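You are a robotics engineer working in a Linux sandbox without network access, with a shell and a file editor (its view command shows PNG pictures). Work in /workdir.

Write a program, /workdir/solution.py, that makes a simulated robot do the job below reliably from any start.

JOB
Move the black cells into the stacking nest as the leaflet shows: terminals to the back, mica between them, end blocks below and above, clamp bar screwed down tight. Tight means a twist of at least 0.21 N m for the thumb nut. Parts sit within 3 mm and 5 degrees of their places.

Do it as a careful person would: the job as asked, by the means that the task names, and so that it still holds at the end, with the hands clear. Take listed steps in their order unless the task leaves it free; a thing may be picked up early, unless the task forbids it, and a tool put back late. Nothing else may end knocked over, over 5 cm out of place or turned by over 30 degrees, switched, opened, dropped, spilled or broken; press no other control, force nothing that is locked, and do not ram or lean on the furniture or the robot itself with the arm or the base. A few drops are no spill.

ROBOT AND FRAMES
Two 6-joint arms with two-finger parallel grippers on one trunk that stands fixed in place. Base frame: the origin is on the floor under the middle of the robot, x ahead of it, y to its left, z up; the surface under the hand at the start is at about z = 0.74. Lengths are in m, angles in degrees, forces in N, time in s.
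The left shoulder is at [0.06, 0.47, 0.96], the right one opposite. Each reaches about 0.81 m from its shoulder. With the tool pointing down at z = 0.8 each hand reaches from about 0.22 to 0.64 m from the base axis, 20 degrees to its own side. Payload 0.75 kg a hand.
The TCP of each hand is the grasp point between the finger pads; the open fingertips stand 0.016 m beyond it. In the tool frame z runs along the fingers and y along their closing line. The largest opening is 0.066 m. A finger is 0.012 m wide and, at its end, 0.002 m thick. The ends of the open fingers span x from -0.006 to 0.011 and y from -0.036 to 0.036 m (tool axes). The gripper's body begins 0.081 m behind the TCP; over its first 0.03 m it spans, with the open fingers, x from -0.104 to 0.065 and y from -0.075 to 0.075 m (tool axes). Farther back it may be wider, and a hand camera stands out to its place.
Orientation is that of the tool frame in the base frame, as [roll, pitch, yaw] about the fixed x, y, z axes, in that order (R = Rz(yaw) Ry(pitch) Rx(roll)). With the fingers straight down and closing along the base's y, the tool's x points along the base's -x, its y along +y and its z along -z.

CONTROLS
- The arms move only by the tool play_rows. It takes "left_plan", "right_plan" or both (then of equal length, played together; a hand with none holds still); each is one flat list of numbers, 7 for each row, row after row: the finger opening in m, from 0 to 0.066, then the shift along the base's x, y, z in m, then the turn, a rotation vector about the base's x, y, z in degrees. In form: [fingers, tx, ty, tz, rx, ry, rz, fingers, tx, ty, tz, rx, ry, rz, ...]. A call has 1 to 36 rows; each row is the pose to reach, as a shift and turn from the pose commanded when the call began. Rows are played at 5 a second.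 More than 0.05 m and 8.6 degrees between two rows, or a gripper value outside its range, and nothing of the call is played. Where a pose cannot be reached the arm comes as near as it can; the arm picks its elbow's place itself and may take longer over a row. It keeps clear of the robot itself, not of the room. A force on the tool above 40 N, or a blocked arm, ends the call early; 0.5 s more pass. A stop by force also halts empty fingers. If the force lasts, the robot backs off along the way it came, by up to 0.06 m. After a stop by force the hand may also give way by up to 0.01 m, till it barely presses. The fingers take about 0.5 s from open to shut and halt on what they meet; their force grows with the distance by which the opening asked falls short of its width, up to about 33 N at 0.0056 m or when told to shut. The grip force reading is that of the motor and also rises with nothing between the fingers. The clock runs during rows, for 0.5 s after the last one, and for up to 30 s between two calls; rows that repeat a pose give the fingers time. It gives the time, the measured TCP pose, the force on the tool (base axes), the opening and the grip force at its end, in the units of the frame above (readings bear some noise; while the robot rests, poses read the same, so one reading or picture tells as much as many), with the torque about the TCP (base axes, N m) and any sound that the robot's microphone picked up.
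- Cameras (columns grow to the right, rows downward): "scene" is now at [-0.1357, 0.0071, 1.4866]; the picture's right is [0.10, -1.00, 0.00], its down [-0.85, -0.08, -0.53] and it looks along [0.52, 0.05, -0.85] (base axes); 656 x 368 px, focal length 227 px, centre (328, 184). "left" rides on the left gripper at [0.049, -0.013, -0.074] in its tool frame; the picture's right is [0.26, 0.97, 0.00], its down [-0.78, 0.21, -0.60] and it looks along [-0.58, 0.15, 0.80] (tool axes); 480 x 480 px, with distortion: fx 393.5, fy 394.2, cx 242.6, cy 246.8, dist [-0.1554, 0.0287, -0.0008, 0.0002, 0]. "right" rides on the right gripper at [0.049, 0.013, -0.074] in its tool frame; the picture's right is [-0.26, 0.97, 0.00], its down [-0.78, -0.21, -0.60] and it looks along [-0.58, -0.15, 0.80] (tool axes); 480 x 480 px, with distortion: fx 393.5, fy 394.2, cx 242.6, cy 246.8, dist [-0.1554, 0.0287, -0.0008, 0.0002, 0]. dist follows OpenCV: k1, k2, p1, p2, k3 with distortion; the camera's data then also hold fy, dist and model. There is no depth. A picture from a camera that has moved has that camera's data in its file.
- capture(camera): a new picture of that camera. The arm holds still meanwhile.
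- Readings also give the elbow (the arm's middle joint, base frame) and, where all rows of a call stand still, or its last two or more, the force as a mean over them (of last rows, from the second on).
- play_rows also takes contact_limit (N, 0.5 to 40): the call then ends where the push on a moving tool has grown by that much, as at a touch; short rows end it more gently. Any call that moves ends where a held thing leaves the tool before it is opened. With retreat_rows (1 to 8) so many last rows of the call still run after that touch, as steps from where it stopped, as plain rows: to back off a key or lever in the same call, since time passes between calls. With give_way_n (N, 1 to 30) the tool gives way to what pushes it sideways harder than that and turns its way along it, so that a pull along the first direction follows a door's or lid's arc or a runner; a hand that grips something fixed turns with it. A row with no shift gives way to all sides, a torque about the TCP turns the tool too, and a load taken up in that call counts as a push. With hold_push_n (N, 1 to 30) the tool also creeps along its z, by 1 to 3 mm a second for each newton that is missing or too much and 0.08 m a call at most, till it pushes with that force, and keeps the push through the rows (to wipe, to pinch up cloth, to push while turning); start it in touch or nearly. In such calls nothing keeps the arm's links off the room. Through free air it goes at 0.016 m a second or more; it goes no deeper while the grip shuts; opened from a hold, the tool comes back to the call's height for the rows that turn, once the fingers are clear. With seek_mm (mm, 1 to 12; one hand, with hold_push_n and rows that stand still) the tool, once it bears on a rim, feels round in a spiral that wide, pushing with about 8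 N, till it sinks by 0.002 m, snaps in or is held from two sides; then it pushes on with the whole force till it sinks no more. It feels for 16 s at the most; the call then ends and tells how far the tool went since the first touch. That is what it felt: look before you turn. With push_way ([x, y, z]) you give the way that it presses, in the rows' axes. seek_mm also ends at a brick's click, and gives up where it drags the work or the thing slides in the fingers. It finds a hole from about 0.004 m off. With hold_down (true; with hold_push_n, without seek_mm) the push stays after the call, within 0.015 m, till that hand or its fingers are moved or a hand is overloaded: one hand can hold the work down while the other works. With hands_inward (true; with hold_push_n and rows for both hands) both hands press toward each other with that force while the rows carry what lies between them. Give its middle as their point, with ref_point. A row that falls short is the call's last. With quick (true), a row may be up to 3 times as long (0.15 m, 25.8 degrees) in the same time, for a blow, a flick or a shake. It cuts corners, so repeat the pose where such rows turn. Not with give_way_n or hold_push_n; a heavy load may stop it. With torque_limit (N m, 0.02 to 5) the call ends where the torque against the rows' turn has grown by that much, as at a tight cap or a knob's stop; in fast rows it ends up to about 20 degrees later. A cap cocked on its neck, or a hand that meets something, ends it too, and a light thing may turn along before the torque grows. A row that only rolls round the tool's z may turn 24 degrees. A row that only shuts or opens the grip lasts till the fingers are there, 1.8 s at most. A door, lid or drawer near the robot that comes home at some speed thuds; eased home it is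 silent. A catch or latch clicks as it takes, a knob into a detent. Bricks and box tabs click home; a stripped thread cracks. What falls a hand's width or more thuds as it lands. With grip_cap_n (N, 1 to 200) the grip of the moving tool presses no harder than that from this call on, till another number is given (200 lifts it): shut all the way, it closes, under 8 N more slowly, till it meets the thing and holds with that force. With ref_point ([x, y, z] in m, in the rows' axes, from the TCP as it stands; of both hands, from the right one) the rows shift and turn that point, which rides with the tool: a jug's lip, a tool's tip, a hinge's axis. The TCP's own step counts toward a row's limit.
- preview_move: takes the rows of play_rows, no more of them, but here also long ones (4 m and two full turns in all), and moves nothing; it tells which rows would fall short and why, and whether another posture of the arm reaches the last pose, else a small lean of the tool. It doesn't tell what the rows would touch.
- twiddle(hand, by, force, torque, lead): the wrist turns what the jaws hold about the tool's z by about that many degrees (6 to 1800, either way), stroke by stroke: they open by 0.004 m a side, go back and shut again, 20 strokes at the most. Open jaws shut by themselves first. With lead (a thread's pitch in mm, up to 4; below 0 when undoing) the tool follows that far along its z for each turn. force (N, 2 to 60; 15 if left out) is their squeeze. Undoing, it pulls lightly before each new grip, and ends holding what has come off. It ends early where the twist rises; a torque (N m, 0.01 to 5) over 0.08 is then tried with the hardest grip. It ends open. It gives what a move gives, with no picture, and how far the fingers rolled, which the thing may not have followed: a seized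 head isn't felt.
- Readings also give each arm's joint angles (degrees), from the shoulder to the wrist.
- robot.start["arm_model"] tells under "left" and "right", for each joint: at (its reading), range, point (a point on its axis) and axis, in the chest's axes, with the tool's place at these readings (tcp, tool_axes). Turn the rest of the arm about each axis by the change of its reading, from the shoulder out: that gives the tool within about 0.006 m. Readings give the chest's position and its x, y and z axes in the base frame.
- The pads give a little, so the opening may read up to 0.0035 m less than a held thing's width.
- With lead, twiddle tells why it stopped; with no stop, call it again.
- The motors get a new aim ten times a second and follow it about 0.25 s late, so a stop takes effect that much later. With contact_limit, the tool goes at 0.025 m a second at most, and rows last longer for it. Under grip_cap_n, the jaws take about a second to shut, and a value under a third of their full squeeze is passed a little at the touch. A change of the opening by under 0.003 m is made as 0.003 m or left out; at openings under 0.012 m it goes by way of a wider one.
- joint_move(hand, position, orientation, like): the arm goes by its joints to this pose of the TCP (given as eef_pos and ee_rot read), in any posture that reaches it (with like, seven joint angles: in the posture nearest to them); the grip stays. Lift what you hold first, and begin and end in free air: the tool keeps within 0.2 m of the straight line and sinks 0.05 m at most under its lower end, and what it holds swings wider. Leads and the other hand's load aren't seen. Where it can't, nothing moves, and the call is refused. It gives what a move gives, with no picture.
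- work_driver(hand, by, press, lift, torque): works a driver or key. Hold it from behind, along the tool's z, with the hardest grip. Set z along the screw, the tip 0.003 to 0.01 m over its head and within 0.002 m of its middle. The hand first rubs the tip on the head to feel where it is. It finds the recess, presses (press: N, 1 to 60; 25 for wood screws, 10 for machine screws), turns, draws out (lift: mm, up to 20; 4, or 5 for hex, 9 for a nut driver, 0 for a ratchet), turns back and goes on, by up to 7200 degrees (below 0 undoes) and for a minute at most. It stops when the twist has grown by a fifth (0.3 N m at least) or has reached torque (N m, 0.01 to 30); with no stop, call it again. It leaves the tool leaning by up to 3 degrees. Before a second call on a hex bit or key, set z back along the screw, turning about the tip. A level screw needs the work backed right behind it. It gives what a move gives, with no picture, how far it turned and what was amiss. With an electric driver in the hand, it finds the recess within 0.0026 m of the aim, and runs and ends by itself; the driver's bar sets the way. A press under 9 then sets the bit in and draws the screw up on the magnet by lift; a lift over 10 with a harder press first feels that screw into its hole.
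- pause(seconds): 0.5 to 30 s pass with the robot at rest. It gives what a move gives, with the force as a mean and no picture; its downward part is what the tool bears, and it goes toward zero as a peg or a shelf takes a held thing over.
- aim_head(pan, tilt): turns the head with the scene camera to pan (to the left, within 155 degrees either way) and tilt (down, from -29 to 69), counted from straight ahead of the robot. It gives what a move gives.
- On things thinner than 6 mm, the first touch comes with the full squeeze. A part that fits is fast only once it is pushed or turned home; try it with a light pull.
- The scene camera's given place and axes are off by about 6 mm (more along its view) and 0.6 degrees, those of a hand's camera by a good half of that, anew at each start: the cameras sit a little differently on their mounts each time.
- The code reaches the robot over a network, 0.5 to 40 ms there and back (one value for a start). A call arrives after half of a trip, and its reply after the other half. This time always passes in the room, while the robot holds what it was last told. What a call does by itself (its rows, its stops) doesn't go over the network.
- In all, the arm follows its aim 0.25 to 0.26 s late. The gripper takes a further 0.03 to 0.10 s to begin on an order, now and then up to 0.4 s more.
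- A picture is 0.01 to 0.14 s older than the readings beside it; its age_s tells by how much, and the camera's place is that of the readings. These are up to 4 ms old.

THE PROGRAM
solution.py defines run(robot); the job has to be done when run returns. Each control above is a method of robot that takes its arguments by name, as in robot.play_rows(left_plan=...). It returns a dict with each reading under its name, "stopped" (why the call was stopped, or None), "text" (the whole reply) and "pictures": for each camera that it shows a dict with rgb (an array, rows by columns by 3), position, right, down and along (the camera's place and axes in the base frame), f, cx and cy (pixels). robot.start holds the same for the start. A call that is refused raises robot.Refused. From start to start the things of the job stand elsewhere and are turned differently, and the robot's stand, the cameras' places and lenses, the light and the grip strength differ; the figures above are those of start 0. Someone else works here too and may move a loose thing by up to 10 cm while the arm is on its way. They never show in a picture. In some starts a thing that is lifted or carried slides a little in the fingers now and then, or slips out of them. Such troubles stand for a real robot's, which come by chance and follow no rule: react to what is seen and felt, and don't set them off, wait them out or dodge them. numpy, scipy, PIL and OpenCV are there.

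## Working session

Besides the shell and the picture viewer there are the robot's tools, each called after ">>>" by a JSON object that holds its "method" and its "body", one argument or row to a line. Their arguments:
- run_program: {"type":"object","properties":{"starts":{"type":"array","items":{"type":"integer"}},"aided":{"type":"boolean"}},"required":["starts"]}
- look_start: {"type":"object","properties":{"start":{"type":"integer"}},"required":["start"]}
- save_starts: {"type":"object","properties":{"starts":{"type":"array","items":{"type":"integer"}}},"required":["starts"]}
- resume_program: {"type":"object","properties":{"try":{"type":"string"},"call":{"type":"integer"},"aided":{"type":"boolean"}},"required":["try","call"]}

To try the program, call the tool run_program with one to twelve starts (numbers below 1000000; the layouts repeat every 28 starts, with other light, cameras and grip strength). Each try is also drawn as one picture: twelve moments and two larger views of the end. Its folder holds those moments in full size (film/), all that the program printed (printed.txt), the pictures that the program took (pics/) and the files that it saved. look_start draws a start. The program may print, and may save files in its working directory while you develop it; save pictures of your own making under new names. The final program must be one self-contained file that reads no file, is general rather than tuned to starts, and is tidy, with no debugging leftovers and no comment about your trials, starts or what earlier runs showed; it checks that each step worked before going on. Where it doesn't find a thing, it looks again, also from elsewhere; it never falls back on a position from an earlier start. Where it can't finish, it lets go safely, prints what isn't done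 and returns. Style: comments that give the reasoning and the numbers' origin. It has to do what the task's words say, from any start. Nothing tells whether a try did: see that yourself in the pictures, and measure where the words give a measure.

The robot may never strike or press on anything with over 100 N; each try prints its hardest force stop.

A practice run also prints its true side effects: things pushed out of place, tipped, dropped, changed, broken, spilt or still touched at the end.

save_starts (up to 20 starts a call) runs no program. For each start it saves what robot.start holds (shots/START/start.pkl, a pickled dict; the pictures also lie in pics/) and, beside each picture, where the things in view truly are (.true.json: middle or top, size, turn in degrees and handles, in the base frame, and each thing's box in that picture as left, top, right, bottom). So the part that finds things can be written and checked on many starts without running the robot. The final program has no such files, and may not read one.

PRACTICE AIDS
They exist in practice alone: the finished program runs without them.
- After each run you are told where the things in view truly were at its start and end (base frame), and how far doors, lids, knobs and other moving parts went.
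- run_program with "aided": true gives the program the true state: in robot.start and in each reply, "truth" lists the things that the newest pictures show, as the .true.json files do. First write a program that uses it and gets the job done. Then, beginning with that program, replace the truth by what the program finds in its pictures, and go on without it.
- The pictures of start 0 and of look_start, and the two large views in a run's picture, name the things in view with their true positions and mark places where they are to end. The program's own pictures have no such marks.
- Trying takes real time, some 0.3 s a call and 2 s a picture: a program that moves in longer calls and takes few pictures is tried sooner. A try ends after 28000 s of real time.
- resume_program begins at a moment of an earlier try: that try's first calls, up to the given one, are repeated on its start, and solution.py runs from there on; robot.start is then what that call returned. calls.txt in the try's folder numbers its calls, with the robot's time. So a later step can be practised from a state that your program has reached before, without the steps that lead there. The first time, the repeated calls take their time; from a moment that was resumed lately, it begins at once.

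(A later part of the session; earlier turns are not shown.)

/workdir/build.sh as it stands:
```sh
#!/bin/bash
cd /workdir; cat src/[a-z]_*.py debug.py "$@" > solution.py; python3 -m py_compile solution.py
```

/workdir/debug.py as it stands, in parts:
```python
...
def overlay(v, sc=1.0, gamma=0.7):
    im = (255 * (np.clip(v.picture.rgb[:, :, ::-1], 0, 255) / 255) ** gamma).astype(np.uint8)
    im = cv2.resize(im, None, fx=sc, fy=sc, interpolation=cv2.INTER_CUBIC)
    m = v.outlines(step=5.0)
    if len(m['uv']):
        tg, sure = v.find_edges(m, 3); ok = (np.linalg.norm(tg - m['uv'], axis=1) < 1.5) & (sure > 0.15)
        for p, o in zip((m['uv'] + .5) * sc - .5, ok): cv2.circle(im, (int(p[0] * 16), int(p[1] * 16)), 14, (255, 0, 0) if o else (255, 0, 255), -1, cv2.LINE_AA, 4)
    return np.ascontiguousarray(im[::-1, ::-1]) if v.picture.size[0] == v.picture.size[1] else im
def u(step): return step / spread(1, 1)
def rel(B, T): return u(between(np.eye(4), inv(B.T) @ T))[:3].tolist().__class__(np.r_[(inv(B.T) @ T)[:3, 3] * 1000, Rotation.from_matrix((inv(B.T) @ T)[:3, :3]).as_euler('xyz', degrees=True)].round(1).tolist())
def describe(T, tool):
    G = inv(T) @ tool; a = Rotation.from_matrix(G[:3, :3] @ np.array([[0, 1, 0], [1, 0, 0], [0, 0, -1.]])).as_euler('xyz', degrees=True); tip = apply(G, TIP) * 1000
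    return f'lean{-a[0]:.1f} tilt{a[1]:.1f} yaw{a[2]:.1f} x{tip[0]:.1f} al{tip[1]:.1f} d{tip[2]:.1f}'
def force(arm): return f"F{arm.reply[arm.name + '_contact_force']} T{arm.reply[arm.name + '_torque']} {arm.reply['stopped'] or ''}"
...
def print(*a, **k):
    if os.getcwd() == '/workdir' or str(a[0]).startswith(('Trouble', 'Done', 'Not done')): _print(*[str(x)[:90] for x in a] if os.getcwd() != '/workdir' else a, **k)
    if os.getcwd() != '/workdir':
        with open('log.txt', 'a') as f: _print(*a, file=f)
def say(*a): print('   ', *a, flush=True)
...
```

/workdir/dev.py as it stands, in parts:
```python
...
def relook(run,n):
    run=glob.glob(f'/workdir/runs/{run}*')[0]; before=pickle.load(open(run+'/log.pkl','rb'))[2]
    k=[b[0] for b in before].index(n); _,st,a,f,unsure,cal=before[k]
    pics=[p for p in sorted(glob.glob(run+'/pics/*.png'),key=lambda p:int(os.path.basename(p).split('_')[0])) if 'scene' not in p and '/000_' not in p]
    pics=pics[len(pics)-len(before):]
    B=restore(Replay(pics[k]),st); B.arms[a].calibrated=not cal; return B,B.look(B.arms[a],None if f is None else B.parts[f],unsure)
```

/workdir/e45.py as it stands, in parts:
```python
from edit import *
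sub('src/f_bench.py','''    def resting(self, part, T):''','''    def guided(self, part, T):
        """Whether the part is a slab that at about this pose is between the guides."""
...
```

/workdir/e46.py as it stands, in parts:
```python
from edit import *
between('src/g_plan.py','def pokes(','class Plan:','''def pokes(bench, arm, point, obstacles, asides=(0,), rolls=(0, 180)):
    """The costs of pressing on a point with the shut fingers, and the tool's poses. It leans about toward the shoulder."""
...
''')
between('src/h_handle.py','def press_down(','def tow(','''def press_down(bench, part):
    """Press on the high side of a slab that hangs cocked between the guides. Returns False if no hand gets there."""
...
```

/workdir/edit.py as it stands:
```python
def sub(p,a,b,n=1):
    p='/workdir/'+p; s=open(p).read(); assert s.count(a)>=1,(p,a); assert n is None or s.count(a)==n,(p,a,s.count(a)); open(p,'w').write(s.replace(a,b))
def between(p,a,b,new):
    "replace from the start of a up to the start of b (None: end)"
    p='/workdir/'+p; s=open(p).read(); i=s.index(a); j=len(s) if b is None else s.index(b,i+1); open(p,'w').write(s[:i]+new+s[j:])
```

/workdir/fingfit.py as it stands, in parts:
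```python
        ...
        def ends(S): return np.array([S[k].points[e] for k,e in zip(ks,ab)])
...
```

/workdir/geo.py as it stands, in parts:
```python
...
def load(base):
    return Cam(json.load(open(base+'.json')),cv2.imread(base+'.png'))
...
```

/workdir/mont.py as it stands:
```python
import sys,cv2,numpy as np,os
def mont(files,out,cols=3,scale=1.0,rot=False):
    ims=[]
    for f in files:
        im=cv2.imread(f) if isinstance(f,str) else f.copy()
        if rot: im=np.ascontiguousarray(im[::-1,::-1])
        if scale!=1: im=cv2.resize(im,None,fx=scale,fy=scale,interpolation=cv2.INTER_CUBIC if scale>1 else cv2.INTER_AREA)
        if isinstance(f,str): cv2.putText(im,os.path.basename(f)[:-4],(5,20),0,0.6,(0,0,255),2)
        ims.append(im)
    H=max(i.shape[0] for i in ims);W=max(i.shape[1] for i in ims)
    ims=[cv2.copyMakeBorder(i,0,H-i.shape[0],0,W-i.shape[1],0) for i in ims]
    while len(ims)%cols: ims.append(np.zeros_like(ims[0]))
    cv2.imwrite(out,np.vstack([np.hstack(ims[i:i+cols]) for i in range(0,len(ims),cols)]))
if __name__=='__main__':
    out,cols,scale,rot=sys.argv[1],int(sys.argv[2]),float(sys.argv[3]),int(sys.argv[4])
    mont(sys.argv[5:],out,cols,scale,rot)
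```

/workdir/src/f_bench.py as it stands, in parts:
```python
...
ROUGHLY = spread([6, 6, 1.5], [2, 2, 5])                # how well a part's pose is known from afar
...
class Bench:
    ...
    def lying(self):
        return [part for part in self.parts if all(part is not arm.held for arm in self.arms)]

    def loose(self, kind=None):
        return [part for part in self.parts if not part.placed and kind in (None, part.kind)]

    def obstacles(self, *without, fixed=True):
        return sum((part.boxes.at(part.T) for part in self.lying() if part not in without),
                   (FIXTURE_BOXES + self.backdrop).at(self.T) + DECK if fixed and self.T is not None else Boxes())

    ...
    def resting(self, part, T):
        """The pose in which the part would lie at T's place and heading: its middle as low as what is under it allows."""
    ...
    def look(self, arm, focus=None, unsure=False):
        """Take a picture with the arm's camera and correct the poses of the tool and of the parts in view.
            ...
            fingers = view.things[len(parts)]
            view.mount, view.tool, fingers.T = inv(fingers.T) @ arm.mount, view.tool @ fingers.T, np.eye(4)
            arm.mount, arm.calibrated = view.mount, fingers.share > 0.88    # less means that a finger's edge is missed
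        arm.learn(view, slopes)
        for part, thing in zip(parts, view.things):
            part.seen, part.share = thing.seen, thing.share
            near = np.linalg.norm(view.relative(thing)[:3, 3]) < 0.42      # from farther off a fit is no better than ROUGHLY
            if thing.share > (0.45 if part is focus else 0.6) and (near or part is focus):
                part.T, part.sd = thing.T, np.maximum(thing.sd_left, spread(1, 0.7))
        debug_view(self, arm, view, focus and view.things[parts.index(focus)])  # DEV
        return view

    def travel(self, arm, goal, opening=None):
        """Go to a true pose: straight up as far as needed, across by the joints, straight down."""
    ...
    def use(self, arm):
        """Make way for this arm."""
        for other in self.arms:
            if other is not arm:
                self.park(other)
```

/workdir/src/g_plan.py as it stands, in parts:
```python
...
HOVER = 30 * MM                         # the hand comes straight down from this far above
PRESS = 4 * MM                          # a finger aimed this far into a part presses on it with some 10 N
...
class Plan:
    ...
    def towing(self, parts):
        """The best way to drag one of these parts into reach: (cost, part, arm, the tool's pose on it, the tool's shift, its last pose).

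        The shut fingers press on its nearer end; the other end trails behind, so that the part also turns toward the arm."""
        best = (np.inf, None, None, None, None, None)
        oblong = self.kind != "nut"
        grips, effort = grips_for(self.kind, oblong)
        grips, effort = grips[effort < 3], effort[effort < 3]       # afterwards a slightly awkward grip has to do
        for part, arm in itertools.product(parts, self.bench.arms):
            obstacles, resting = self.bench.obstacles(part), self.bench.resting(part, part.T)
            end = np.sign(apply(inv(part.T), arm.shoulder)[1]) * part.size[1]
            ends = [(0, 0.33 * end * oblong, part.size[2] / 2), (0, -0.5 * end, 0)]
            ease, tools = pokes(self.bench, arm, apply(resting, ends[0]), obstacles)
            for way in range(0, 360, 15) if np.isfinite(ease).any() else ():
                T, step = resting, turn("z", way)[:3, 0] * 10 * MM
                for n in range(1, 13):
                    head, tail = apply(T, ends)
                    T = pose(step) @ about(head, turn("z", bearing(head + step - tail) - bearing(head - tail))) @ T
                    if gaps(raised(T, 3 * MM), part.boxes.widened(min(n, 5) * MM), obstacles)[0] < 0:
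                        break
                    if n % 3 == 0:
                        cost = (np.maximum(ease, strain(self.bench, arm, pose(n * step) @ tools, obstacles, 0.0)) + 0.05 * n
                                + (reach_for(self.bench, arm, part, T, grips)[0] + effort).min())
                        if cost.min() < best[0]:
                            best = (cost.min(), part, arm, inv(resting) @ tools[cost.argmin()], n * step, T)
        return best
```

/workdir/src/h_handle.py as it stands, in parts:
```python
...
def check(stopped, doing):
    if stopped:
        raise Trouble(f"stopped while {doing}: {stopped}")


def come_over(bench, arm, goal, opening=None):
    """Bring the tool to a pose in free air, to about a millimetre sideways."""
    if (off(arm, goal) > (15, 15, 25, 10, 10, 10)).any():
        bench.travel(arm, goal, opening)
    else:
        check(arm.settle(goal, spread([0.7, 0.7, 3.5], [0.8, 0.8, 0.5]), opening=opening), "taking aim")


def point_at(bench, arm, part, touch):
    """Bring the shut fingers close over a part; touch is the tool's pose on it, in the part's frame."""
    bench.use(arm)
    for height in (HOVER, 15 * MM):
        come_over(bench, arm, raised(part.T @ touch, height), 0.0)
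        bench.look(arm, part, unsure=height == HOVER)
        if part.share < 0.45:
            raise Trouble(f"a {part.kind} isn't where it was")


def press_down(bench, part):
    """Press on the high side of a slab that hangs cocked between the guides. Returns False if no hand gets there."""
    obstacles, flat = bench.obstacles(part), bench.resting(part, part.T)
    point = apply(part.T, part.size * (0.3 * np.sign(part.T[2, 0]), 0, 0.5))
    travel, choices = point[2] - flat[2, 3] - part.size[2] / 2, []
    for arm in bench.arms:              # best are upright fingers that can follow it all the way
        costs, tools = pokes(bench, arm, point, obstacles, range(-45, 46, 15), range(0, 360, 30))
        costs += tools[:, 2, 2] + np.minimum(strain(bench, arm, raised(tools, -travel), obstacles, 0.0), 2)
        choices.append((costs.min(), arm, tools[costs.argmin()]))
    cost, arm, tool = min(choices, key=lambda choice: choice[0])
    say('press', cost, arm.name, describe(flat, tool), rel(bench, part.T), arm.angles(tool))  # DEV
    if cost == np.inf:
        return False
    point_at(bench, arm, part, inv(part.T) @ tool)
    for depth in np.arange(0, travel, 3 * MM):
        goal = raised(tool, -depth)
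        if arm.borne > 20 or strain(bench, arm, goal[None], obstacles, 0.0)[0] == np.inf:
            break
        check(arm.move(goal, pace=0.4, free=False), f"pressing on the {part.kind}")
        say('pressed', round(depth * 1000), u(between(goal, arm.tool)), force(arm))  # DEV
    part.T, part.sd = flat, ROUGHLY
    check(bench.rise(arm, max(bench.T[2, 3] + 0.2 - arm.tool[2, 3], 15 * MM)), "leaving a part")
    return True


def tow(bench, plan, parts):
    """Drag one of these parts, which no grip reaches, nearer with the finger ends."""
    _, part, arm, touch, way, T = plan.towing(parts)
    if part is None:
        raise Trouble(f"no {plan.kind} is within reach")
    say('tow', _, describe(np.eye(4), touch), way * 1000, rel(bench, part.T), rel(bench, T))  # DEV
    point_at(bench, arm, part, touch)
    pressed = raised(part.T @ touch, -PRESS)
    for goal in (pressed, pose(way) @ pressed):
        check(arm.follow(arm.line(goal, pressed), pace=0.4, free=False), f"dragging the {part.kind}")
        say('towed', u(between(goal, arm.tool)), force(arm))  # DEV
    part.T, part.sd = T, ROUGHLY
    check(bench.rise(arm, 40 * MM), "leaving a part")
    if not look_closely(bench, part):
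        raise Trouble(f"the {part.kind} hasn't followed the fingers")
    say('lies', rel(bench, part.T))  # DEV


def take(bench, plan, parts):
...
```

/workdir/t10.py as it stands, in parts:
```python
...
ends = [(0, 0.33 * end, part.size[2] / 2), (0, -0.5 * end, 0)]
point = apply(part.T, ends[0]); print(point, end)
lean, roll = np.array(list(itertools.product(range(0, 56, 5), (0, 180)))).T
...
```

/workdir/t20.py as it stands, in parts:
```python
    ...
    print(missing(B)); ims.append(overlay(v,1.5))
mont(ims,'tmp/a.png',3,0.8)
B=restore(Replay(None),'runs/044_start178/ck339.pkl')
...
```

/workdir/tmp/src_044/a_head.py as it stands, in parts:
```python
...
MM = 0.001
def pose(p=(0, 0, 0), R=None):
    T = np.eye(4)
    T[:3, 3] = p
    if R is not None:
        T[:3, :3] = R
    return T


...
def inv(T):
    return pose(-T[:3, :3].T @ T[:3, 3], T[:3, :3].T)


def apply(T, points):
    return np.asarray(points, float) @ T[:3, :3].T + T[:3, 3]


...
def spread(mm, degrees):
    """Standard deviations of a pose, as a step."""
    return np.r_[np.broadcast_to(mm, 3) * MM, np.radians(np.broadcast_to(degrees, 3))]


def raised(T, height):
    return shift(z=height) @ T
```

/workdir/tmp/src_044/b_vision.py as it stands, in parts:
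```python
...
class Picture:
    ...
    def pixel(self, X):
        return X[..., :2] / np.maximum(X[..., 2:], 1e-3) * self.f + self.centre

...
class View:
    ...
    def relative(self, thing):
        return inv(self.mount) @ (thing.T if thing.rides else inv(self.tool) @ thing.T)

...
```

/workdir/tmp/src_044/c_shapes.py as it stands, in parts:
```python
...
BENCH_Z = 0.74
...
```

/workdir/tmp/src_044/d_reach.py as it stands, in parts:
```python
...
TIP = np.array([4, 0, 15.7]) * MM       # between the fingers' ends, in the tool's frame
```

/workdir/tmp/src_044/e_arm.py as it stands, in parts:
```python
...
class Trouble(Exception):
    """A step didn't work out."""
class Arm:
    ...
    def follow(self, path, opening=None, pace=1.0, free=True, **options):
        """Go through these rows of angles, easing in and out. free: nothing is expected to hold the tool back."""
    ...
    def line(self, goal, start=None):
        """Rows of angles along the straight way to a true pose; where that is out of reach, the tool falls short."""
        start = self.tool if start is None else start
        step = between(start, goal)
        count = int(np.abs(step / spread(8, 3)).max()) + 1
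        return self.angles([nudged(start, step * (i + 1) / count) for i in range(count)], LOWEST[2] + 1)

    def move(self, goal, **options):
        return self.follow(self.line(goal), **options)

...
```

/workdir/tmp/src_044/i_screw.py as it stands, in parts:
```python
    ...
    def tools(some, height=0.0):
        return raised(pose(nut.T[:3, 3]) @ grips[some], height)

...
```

```bash
cd /workdir; python - <<'E'
import pickle,numpy as np
np.set_printoptions(linewidth=220,precision=1,suppress=True)
L=pickle.load(open('runs/044_start183/log.pkl','rb'))[0]
for l in L:
    if 877<l['t']<900 or 934<l['t']<955 or 992<l['t']<1010: print(l['t'],l['arm'][0],'start',l['start'],'goal',l['goal'],'aim',l['aim'],'q',l['q'],l['way'],l['force'],l['stopped'])
E
sed -n 416,428p runs/044_start183/calls.txt; grep -n -i "stop" runs/044_start183/log.txt runs/044_start183/calls.txt | head
```

```text
877.2 r start [60.2 44.1 46.3  2.7 99.   2.4] goal [25.3 50.  40.6  3.1 78.8  2.4] aim [25.4 49.3 40.   3.1 78.6  3. ] q [25.2 50.6 39.1  3.2 80.1  2.4] [ 0  1  0  1  0 -1] [-4.8, -2.8, -0.4] None
885.9 r start [25.1 50.3 39.8  3.4 79.7  2.2] goal [22.5 72.2 32.6  4.6 49.3  3. ] aim [22.6 71.3 32.3  4.5 48.9  3.6] q [22.7 72.6 31.4  4.5 50.5  3.2] [0 1 0 1 0 1] [-6.2, -2.6, 0.4] None
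888.2 r start [22.6 72.2 32.3  4.6 49.9  3. ] goal [22.  81.2 12.   6.1 67.1  3. ] aim [22.  80.2 11.8  6.1 67.2  3.6] q [21.8 80.8 12.2  6.3 67.1  3.1] [ 0  1  0  1  1 -1] [-8.0, -3.5, 1.8] None
888.9 r start [21.8 80.8 12.2  6.3 67.1  3.1] goal [22.  81.2 12.   6.1 67.1  3. ] aim [22.3 80.4 11.7  6.  67.2  3.6] q [21.8 81.1 11.9  6.3 67.2  3.2] [ 1  1  0  0 -1 -1] [1.1, 1.6, 0.8] None
889.8 r start [21.8 81.1 11.9  6.3 67.2  3.2] goal [22.  81.2 12.   6.1 67.1  3. ] aim [22.4 80.4 11.7  5.8 67.2  3.3] q [21.8 81.1 11.7  6.1 67.6  3.1] [ 1 -1 -1  0 -1  0] [2.2, 0.9, 0.7] None
891.2 r start [21.7 80.5 13.1  6.2 66.9  2.9] goal [21.9 81.2 12.   6.2 65.4  2.8] aim [22.5 80.5 11.8  5.8 64.8  3. ] q [21.8 80.7 10.6  6.2 66.1  2.5] [ 1  1  0 -1  0  0] [-9.4, -3.7, 3.2] None
894.9 r start [21.8 80.7 10.6  6.2 66.1  2.5] goal [17.2 72.9 35.3  8.4 54.1 -3.7] aim [17.3 69.9 36.   8.4 53.5 -3.4] q [17.  72.1 36.1  8.5 53.9 -3.8] [0 0 1 1 0 0] [10.1, 3.4, -2.1] None
896.9 r start [17.  72.1 36.1  8.5 53.9 -3.8] goal [17.  68.6 35.1  8.2 58.3 -3.3] aim [17.3 65.9 34.9  8.  58.4 -2.8] q [16.9 68.5 35.1  8.4 58.9 -3.4] [-1  0  0  0  1  1] [1.1, 0.4, -2.5] None
899.4 r start [16.9 68.5 35.1  8.4 58.9 -3.4] goal [21.3 52.5 35.9  2.8 86.6  2.5] aim [21.7 49.7 36.2  2.7 86.7  3. ] q [20.9 51.9 36.   3.1 87.3  2.3] [1 0 1 0 1 1] [-0.9, -0.3, -2.8] None
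934.8 r start [60.2 43.5 47.8  2.4 98.5  3. ] goal [25.5 50.8 40.5  3.  78.1  2.5] aim [25.8 50.2 40.3  3.1 77.3  2.7] q [25.3 50.3 41.1  3.3 77.6  2. ] [0 1 0 1 0 0] [-3.2, -1.2, -1.0] None
943.1 r start [25.3 50.1 41.5  3.3 77.4  1.9] goal [22.4 71.6 33.9  4.8 48.2  2.8] aim [22.8 71.  33.6  4.8 47.5  3.3] q [22.3 70.4 35.5  5.1 47.2  2.3] [0 1 0 1 0 1] [-3.8, -1.6, 1.1] None
945.4 r start [22.3 70.3 35.9  5.2 47.1  2.2] goal [22.4 81.2 12.   4.4 67.5  5. ] aim [22.9 80.8 11.5  4.2 67.6  5.9] q [22.3 80.2 14.4  4.4 66.4  5.1] [1 1 0 0 1 1] [-1.0, 0.1, 0.5] None
946.3 r start [22.3 80.2 14.4  4.4 66.4  5.1] goal [22.4 81.2 12.   4.4 67.5  5. ] aim [23.  81.4 10.9  4.2 68.2  5.9] q [22.3 81.3 13.2  4.4 67.2  5.3] [ 1  1  0 -1  1 -1] [3.4, 1.6, 0.6] None
947.2 r start [22.3 81.3 13.2  4.4 67.2  5.3] goal [22.4 81.2 12.   4.4 67.5  5. ] aim [23.  78.3 10.3  4.2 68.5  5.5] q [22.5 80.3 10.   4.5 68.7  5.1] [ 1  0  0 -1  1  0] [-3.8, -1.0, -0.9] None
948.9 r start [22.5 79.9 10.9  4.5 68.4  5.1] goal [22.7 81.2 12.   3.6 65.3  5.4] aim [23.3 81.3 12.6  3.4 64.8  6.2] q [22.6 81.4 12.5  3.9 65.3  5.3] [1 1 1 0 0 1] [-0.5, -0.5, 2.1] None
952.5 r start [22.6 81.4 12.5  3.9 65.3  5.3] goal [18.  71.7 37.5  5.7 52.6 -0.5] aim [18.4 69.1 38.1  5.5 52.1 -0.2] q [17.8 71.1 38.7  6.  52.2 -1.1] [0 0 1 1 0 0] [8.6, 2.6, -3.0] None
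954.4 r start [17.8 71.1 38.7  6.  52.2 -1.1] goal [17.8 67.5 37.9  5.8 56.6 -0.8] aim [18.4 65.1 37.2  5.5 56.7 -0.1] q [17.8 67.5 37.8  5.8 57.1 -0.7] [-1  0  0  0  1  1] [1.1, 0.7, -2.7] None
992.2 r start [60.3 44.  47.2  2.3 98.6  2.7] goal [24.3 47.9 45.6  3.1 75.9  2.4] aim [24.8 48.1 43.9  3.  75.4  2.8] q [24.1 48.  45.4  3.4 75.3  2.1] [0 1 0 1 0 0] [-3.3, -1.3, 0.3] None
1000.7 r start [24.1 47.9 45.5  3.5 75.2  2. ] goal [21.4 73.5 28.8  4.4 56.3  3.2] aim [22.  73.4 27.6  4.1 55.9  3.8] q [21.6 73.8 28.4  4.5 55.9  2.9] [0 1 0 1 0 1] [0.1, 0.0, 1.2] None
1002.3 r start [21.6 73.6 28.9  4.6 55.6  2.8] goal [21.6 72.1 35.5  3.4 48.3  3.7] aim [22.2 69.6 36.   3.3 48.1  4.5] q [21.6 71.8 36.3  3.8 48.6  3.6] [1 0 1 0 0 1] [3.8, 1.5, -2.2] None
1003.2 r start [21.6 71.8 36.3  3.8 48.6  3.6] goal [21.6 72.1 35.5  3.4 48.3  3.7] aim [22.2 71.8 34.4  3.  47.9  4.5] q [21.6 71.8 36.3  3.5 47.7  3.6] [ 1  1  0  0  0 -1] [-6.0, -2.9, 1.5] None
1004.1 r start [21.6 71.8 36.3  3.5 47.7  3.6] goal [21.6 72.1 35.5  3.4 48.3  3.7] aim [22.3 72.  33.9  3.  48.6  4.5] q [21.6 72.3 35.   3.4 48.6  3.7] [ 1  1  0 -1  1 -1] [-5.3, -2.7, 0.7] None
1005.9 r start [21.6 72.2 35.3  3.5 48.5  3.6] goal [21.7 73.4 36.7  3.4 45.2  3.5] aim [22.3 73.2 36.7  3.  45.2  4.5] q [21.6 72.6 36.6  3.7 45.9  3.5] [ 1  1  1 -1  0 -1] [-6.1, -2.7, 11.6] None
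1009.6 r start [21.6 72.6 36.6  3.7 45.9  3.5] goal [  9.8  65.4  53.   11.6  37.8 -13.8] aim [ 10.3  63.1  53.4  11.4  37.6 -13.3] q [ 10.6  64.6  53.   12.3  38.2 -14.2] [0 0 1 1 0 0] [5.5, 2.2, 1.6] None
416 877.2 s capture
417 885.9 s play_rows
418 885.9 s capture
419 888.2 s play_rows
420 888.9 s play_rows
421 889.8 s play_rows
422 889.8 s capture
423 891.2 s play_rows
424 894.9 s play_rows
425 896.9 s play_rows
426 899.4 s play_rows
427 899.4 s capture
428 905.5 s play_rows
runs/044_start183/log.txt:618:    STOP F[-2.3, 1.9, -0.4] T[-0.05, -0.34, -0.21] stopped in row 4 (left hand): the torque grew by the amount asked; the commanded pose is now the measured one
runs/044_start183/log.txt:688:    STOP F[-1.1, 0.6, 5.1] T[-0.15, -0.06, -0.25] stopped in row 18 (right hand): the torque grew by the amount asked; the commanded pose is now the measured one
```

```bash
cd /workdir; cat > t22.py <<'E'
exec(open('dev.py').read())
ims=[]
for run,n in (('044_start171',126),('044_start171',118),('044_start171',127),('044_start183',120),('044_start183',121),('044_start183',124)):
    B,v=relook(run,n)
    p=[p for p in B.loose('block')][0]; print(rel(B,p.T))
    im=overlay(v,2.0); th=v.things[B.lying().index(p)]
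    uv=v.picture.pixel(v.relative(th)[:3,3]); c=((v.picture.size-1-uv)*2).astype(int); c=np.clip(c,300,1056-300)
    ims.append(im[c[1]-200:c[1]+200,c[0]-300:c[0]+300])
mont(ims,'tmp/a.png',3,1)
E
python t22.py
```

```text
  look0 c430 right fix 114/122 d=[ 0.6  0.9  1.6  0.2 -0.3  0.1] | 82/91 d=[ 1.6 -0.6 -1.8  0.9 11.8 -0.1]
[194.8, -196.7, 2.7, 1.6, 12.7, 1.8]
  look1 c402 right fix 20/35 d=[ 1.8 -1.3  4.8 -0.2 -0.9  0.2] | 120/130 d=[ 5.3  3.8 -1.5  0.5  1.8  3.2]
[194.5, -195.8, 4.5, 0.6, 1.8, 2.1]
  look2 c432 right fix 0/0 d=[ 1.5  0.7  3.3  0.2 -0.5 -0. ] | 135/138 d=[-0.7  0.2 -0.6  0.3  0.8 -1.1]
[194.0, -196.5, 5.4, 0.3, 0.8, 0.7]
  look3 c415 right fix 131/138 d=[ 0.8  0.3  1.7  0.1 -0.4  0.1] | 88/93 d=[ 1.8  1.8 -1.4 -0.9  4.2  0.2]
[186.6, -199.8, 4.6, -0.1, 4.3, 11.5]
  look4 c417 right fix 0/0 d=[ 1.3  0.6  3.1  0.2 -0.4 -0. ] | 154/169 d=[ 1.9  1.5 -0.6 -0.1  1.   0. ]
[188.5, -198.3, 10.5, 0.1, 11.9, 11.5]
  look5 c428 right fix 30/36 d=[ 1.  -0.8  2.6  0.2 -0.2 -0.2] | 107/126 d=[ 2.3  2.5 -0.9 -0.   0.5  1.6]
[186.0, -199.0, 5.1, 0.1, 0.5, 11.3]
```

View /workdir/tmp/a.png

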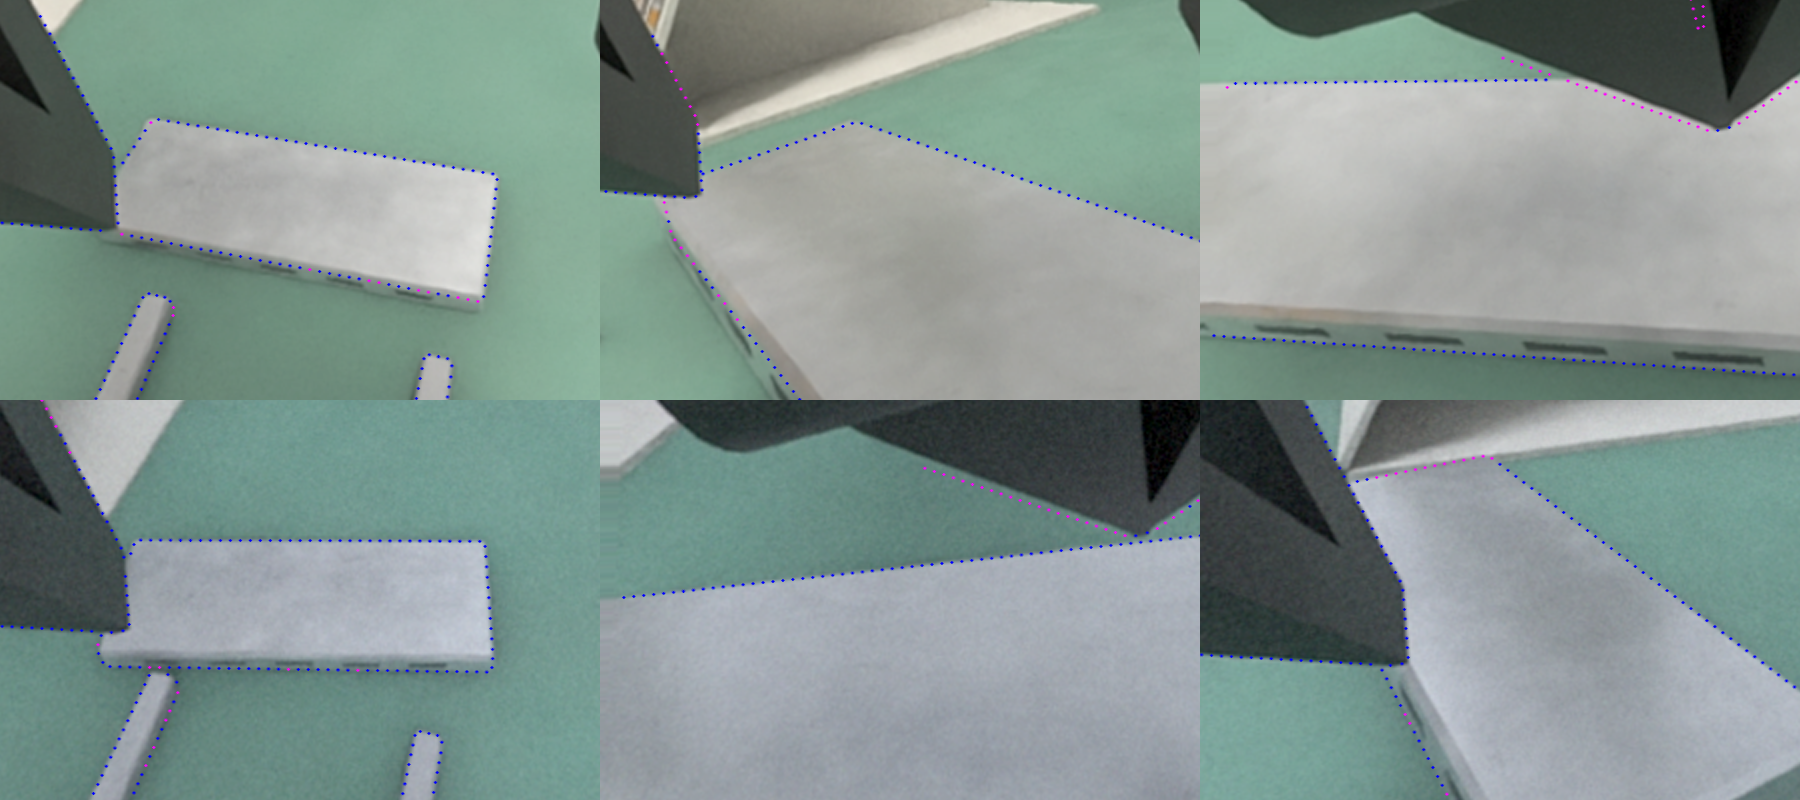

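```bash
cd /workdir; for f in runs/0[34]*/log.txt; do grep -E "^    (tow|towed|lies) " $f | cut -c1-150 | sed "s|^|$(echo $f | cut -c6-17)|"; done | grep -E "^0(39|4)" | cut -c1-170
```

```text
040_start71/    tow 2.947884547031812 lean30.0 tilt0.0 yaw101.0 x-0.0 al-48.8 d6.0 [-23.3 -86.9   0. ] [190.2, -199.2, 5.0, -0.3, 4.1, 13.4] [178.3, -284.6, 6.0, 
040_start71/    towed [ 5.   1.4  9.1  0.4 -1.1  0. ] F[-3.4, -1.0, 3.8] T[-0.02, 0.09, 0.04] 
040_start71/    towed [ 2.2 10.   8.7  0.5 -0.8  0.3] F[6.4, 3.4, 0.1] T[-0.01, 0.08, 0.02] 
040_start71/    lies [174.0, -274.5, 4.2, -1.1, 3.1, 5.1]
041_start155    tow 3.2306821356950417 lean30.0 tilt0.0 yaw102.1 x0.0 al-48.8 d6.0 [-15.5 -58.    0. ] [187.0, -203.0, 4.6, 0.4, 4.4, 11.5] [179.8, -260.0, 6.0, 0
041_start155    towed [ 0.9  0.3  8.6  0.7 -0.6  0.1] F[-7.8, -3.2, 8.9] T[-0.07, 0.09, 0.02] 
041_start155    towed [ 1.9 10.3  8.6  0.7 -0.7  0.3] F[5.8, 4.1, 0.4] T[0.07, 0.07, 0.03] 
041_start155    lies [179.0, -245.5, 4.0, -0.8, 3.7, 5.3]
044_start171    tow 2.0948478479042336 lean30.0 tilt0.0 yaw111.9 x-0.0 al-48.8 d6.0 [-26.  15.   0.] [194.8, -196.7, 2.7, 1.6, 12.7, 1.8] [179.8, -182.3, 6.0, 0.0
044_start171    towed [ 3.5  1.4  9.4  0.3 -0.8  0.3] F[-5.6, -2.0, 12.5] T[-0.14, 0.13, 0.02] 
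044_start171    towed [ 7.2 -5.4  9.8  0.2 -1.2 -0.4] F[7.3, 2.5, 0.8] T[-0.03, 0.12, 0.01] 
044_start171    lies [183.7, -188.3, 1.0, 1.2, 11.7, -3.8]
044_start183    tow 3.7222732655124364 lean30.0 tilt0.0 yaw103.1 x-0.0 al-48.8 d6.0 [-15.5 -58.    0. ] [186.6, -199.8, 4.6, -0.1, 4.3, 11.5] [179.6, -256.9, 6.0,
044_start183    towed [ 4.9  0.3 52.1  1.6 -4.2  0.1] F[-9.4, -3.7, 3.2] T[-0.01, 0.01, -0.01] 
044_start183    towed [ 0.3 -1.4  4.8  0.1 -0.3 -0.1] F[10.1, 3.4, -2.1] T[-0.03, 0.05, 0.01] 
044_start183    lies [183.7, -201.5, 10.2, -2.0, 8.3, 9.7]
044_start183    tow 3.663666674737379 lean30.0 tilt0.0 yaw103.2 x0.0 al-48.8 d6.0 [-15.5 -58.    0. ] [186.1, -200.4, 4.6, 0.2, 4.0, 11.4] [179.0, -257.6, 6.0, 0.
044_start183    towed [ 1.   0.5 31.4  1.2 -2.2 -0. ] F[-0.5, -0.5, 2.1] T[-0.02, 0.11, 0.0] 
044_start183    towed [-2.3 -1.7 -0.1  0.1  0.2  0.2] F[8.6, 2.6, -3.0] T[0.01, 0.08, 0.01] 
044_start183    lies [183.2, -216.0, 4.5, -1.4, 4.4, 8.5]
044_start183    tow 4.906238125050136 lean25.0 tilt0.0 yaw103.9 x0.0 al-48.8 d6.0 [  -0. -120.    0.] [183.3, -215.7, 4.1, 0.1, 3.9, 9.5] [188.9, -335.2, 6.0, 0.0
044_start183    towed [ 1.1  0.3  8.7  0.3 -0.2 -0.1] F[-6.1, -2.7, 11.6] T[-0.04, 0.16, -0.04] 
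044_start183    towed [-0.7 10.1  8.3  0.6 -0.3  0.9] F[5.5, 2.2, 1.6] T[0.01, 0.03, 0.01] 
044_start183    lies [186.8, -324.3, 3.7, -1.1, 3.0, 7.3]
```

```bash
cd /workdir; cat > e47.py <<'E'
from edit import *
between('src/h_handle.py','def point_at(','def press_down(','''def point_at(bench, arm, part, tool):
    """Bring the shut fingers close over a part that the tool is to touch in this pose. Returns the pose as pictures correct it."""
    point, R = apply(inv(part.T) @ tool, TIP), tool[:3, :3]
    bench.use(arm)
    for height in (HOVER, 15 * MM):
        come_over(bench, arm, raised(tool, height), 0.0)
        bench.look(arm, part, unsure=height == HOVER)
        if part.share < 0.45:
            raise Trouble(f"a {part.kind} isn't where it was")
        tool = pose(apply(part.T, point) - R @ TIP, R)
    return tool


''')
sub('src/h_handle.py','''    point_at(bench, arm, part, inv(part.T) @ tool)
    for depth in np.arange(0, travel, 3 * MM):''','''    tool = point_at(bench, arm, part, tool)
    for depth in np.arange(-3 * MM, travel, 3 * MM):''')
between('src/h_handle.py','def tow(','    part.T, part.sd = T, ROUGHLY','''def tow(bench, plan, parts):
    """Drag one of these parts, which no grip reaches, nearer with the finger ends."""
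    for part in parts:
        part.T = bench.resting(part, part.T)
    _, part, arm, tool, way, T = plan.towing(parts)
    if part is None:
        raise Trouble(f"no {plan.kind} is within reach")
    say('tow', round(_, 1), describe(part.T, tool), way * 1000, rel(bench, part.T), rel(bench, T))  # DEV
    tool = point_at(bench, arm, part, tool)
    for n in range(1, 4):               # deeper till the fingers bear on it
        pressed = raised(tool, -n * PRESS)
        check(arm.move(pressed, pace=0.4, free=False), f"pressing on the {part.kind}")
        say('towed', u(between(pressed, arm.tool)), force(arm))  # DEV
        if arm.borne > 6:
            break
    check(arm.follow(arm.line(pose(way) @ pressed, pressed), pace=0.4, free=False), f"dragging the {part.kind}")
    say('towed', u(between(pose(way) @ pressed, arm.tool)), force(arm))  # DEV
''')
sub('src/g_plan.py','''            obstacles, resting = self.bench.obstacles(part), self.bench.resting(part, part.T)
            end = np.sign''','''            obstacles, end = self.bench.obstacles(part), np.sign''')
sub('src/g_plan.py','apply(resting, ends[0])','apply(part.T, ends[0])')
sub('src/g_plan.py','T, step = resting, turn','T, step = part.T, turn')
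sub('src/g_plan.py','inv(resting) @ tools[cost.argmin()]','tools[cost.argmin()]')
sub('src/f_bench.py','''                part.T, part.sd = thing.T, np.maximum(thing.sd_left, spread(1, 0.7))
''','''                part.T, part.sd = thing.T, np.maximum(thing.sd_left, spread(1, 0.7))
                # A block's sides mirror the bench, which can make it seem tilted and sunk into it.
                if part is not arm.held and part.T[2, 3] - abs(part.T[2, :3]) @ part.size / 2 < BENCH_Z - 2.5 * MM:
                    part.T = self.resting(part, part.T)
''')
E
python e47.py; grep -n "obstacles, end" -A3 src/g_plan.py; ./build.sh; grep -h -E "rests|lies|laid" runs/044_*/log.txt | awk -F'[][]' '{split($2,a,","); if (a[3]<8) print $2}' | head -40
```

```text
256:            obstacles, end = self.bench.obstacles(part), np.sign(apply(inv(part.T), arm.shoulder)[1]) * part.size[1]
257-            ends = [(0, 0.33 * end * oblong, part.size[2] / 2), (0, -0.5 * end, 0)]
258-            ease, tools = pokes(self.bench, arm, apply(part.T, ends[0]), obstacles)
259-            for way in range(0, 360, 15) if np.isfinite(ease).any() else ():
-185.4, 89.3, 4.6, -0.2, 0.2, -0.1
-185.3, 89.1, 5.0, 1.4, 0.0, -0.2
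183.7, -188.3, 1.0, 1.2, 11.7, -3.8
-185.2, 28.6, 4.9, 0.0, -0.2, -0.1
-185.1, 28.0, 5.0, -0.5, 0.2, -0.4
-186.1, 29.2, 6.3, -0.1, 0.2, -0.2
-185.5, 29.0, 1.1, 0.0, -0.0, -0.3
-185.5, -120.3, 5.8, -0.0, 0.3, -0.0
-185.7, -120.6, 5.7, 0.1, 0.2, -0.0
-184.4, 30.2, 7.5, 0.1, 0.2, -0.0
-184.1, 30.2, 6.6, -0.0, -0.4, 0.2
-185.3, 29.9, 6.4, 0.7, -0.6, -0.0
-185.2, 30.0, 7.6, 0.6, 0.3, 179.9
-183.7, 121.3, 7.2, -0.1, 0.4, 179.8
-185.1, 120.3, 5.1, 0.5, -0.4, -179.7

183.2, -216.0, 4.5, -1.4, 4.4, 8.5

186.8, -324.3, 3.7, -1.1, 3.0, 7.3
151.5, -61.7, 7.7, 1.2, -0.5, 99.3
```

```bash
cd /workdir; rm -rf tmp/src_048; cp -r src tmp/src_048; ./build.sh
```

```text
(no output)
```

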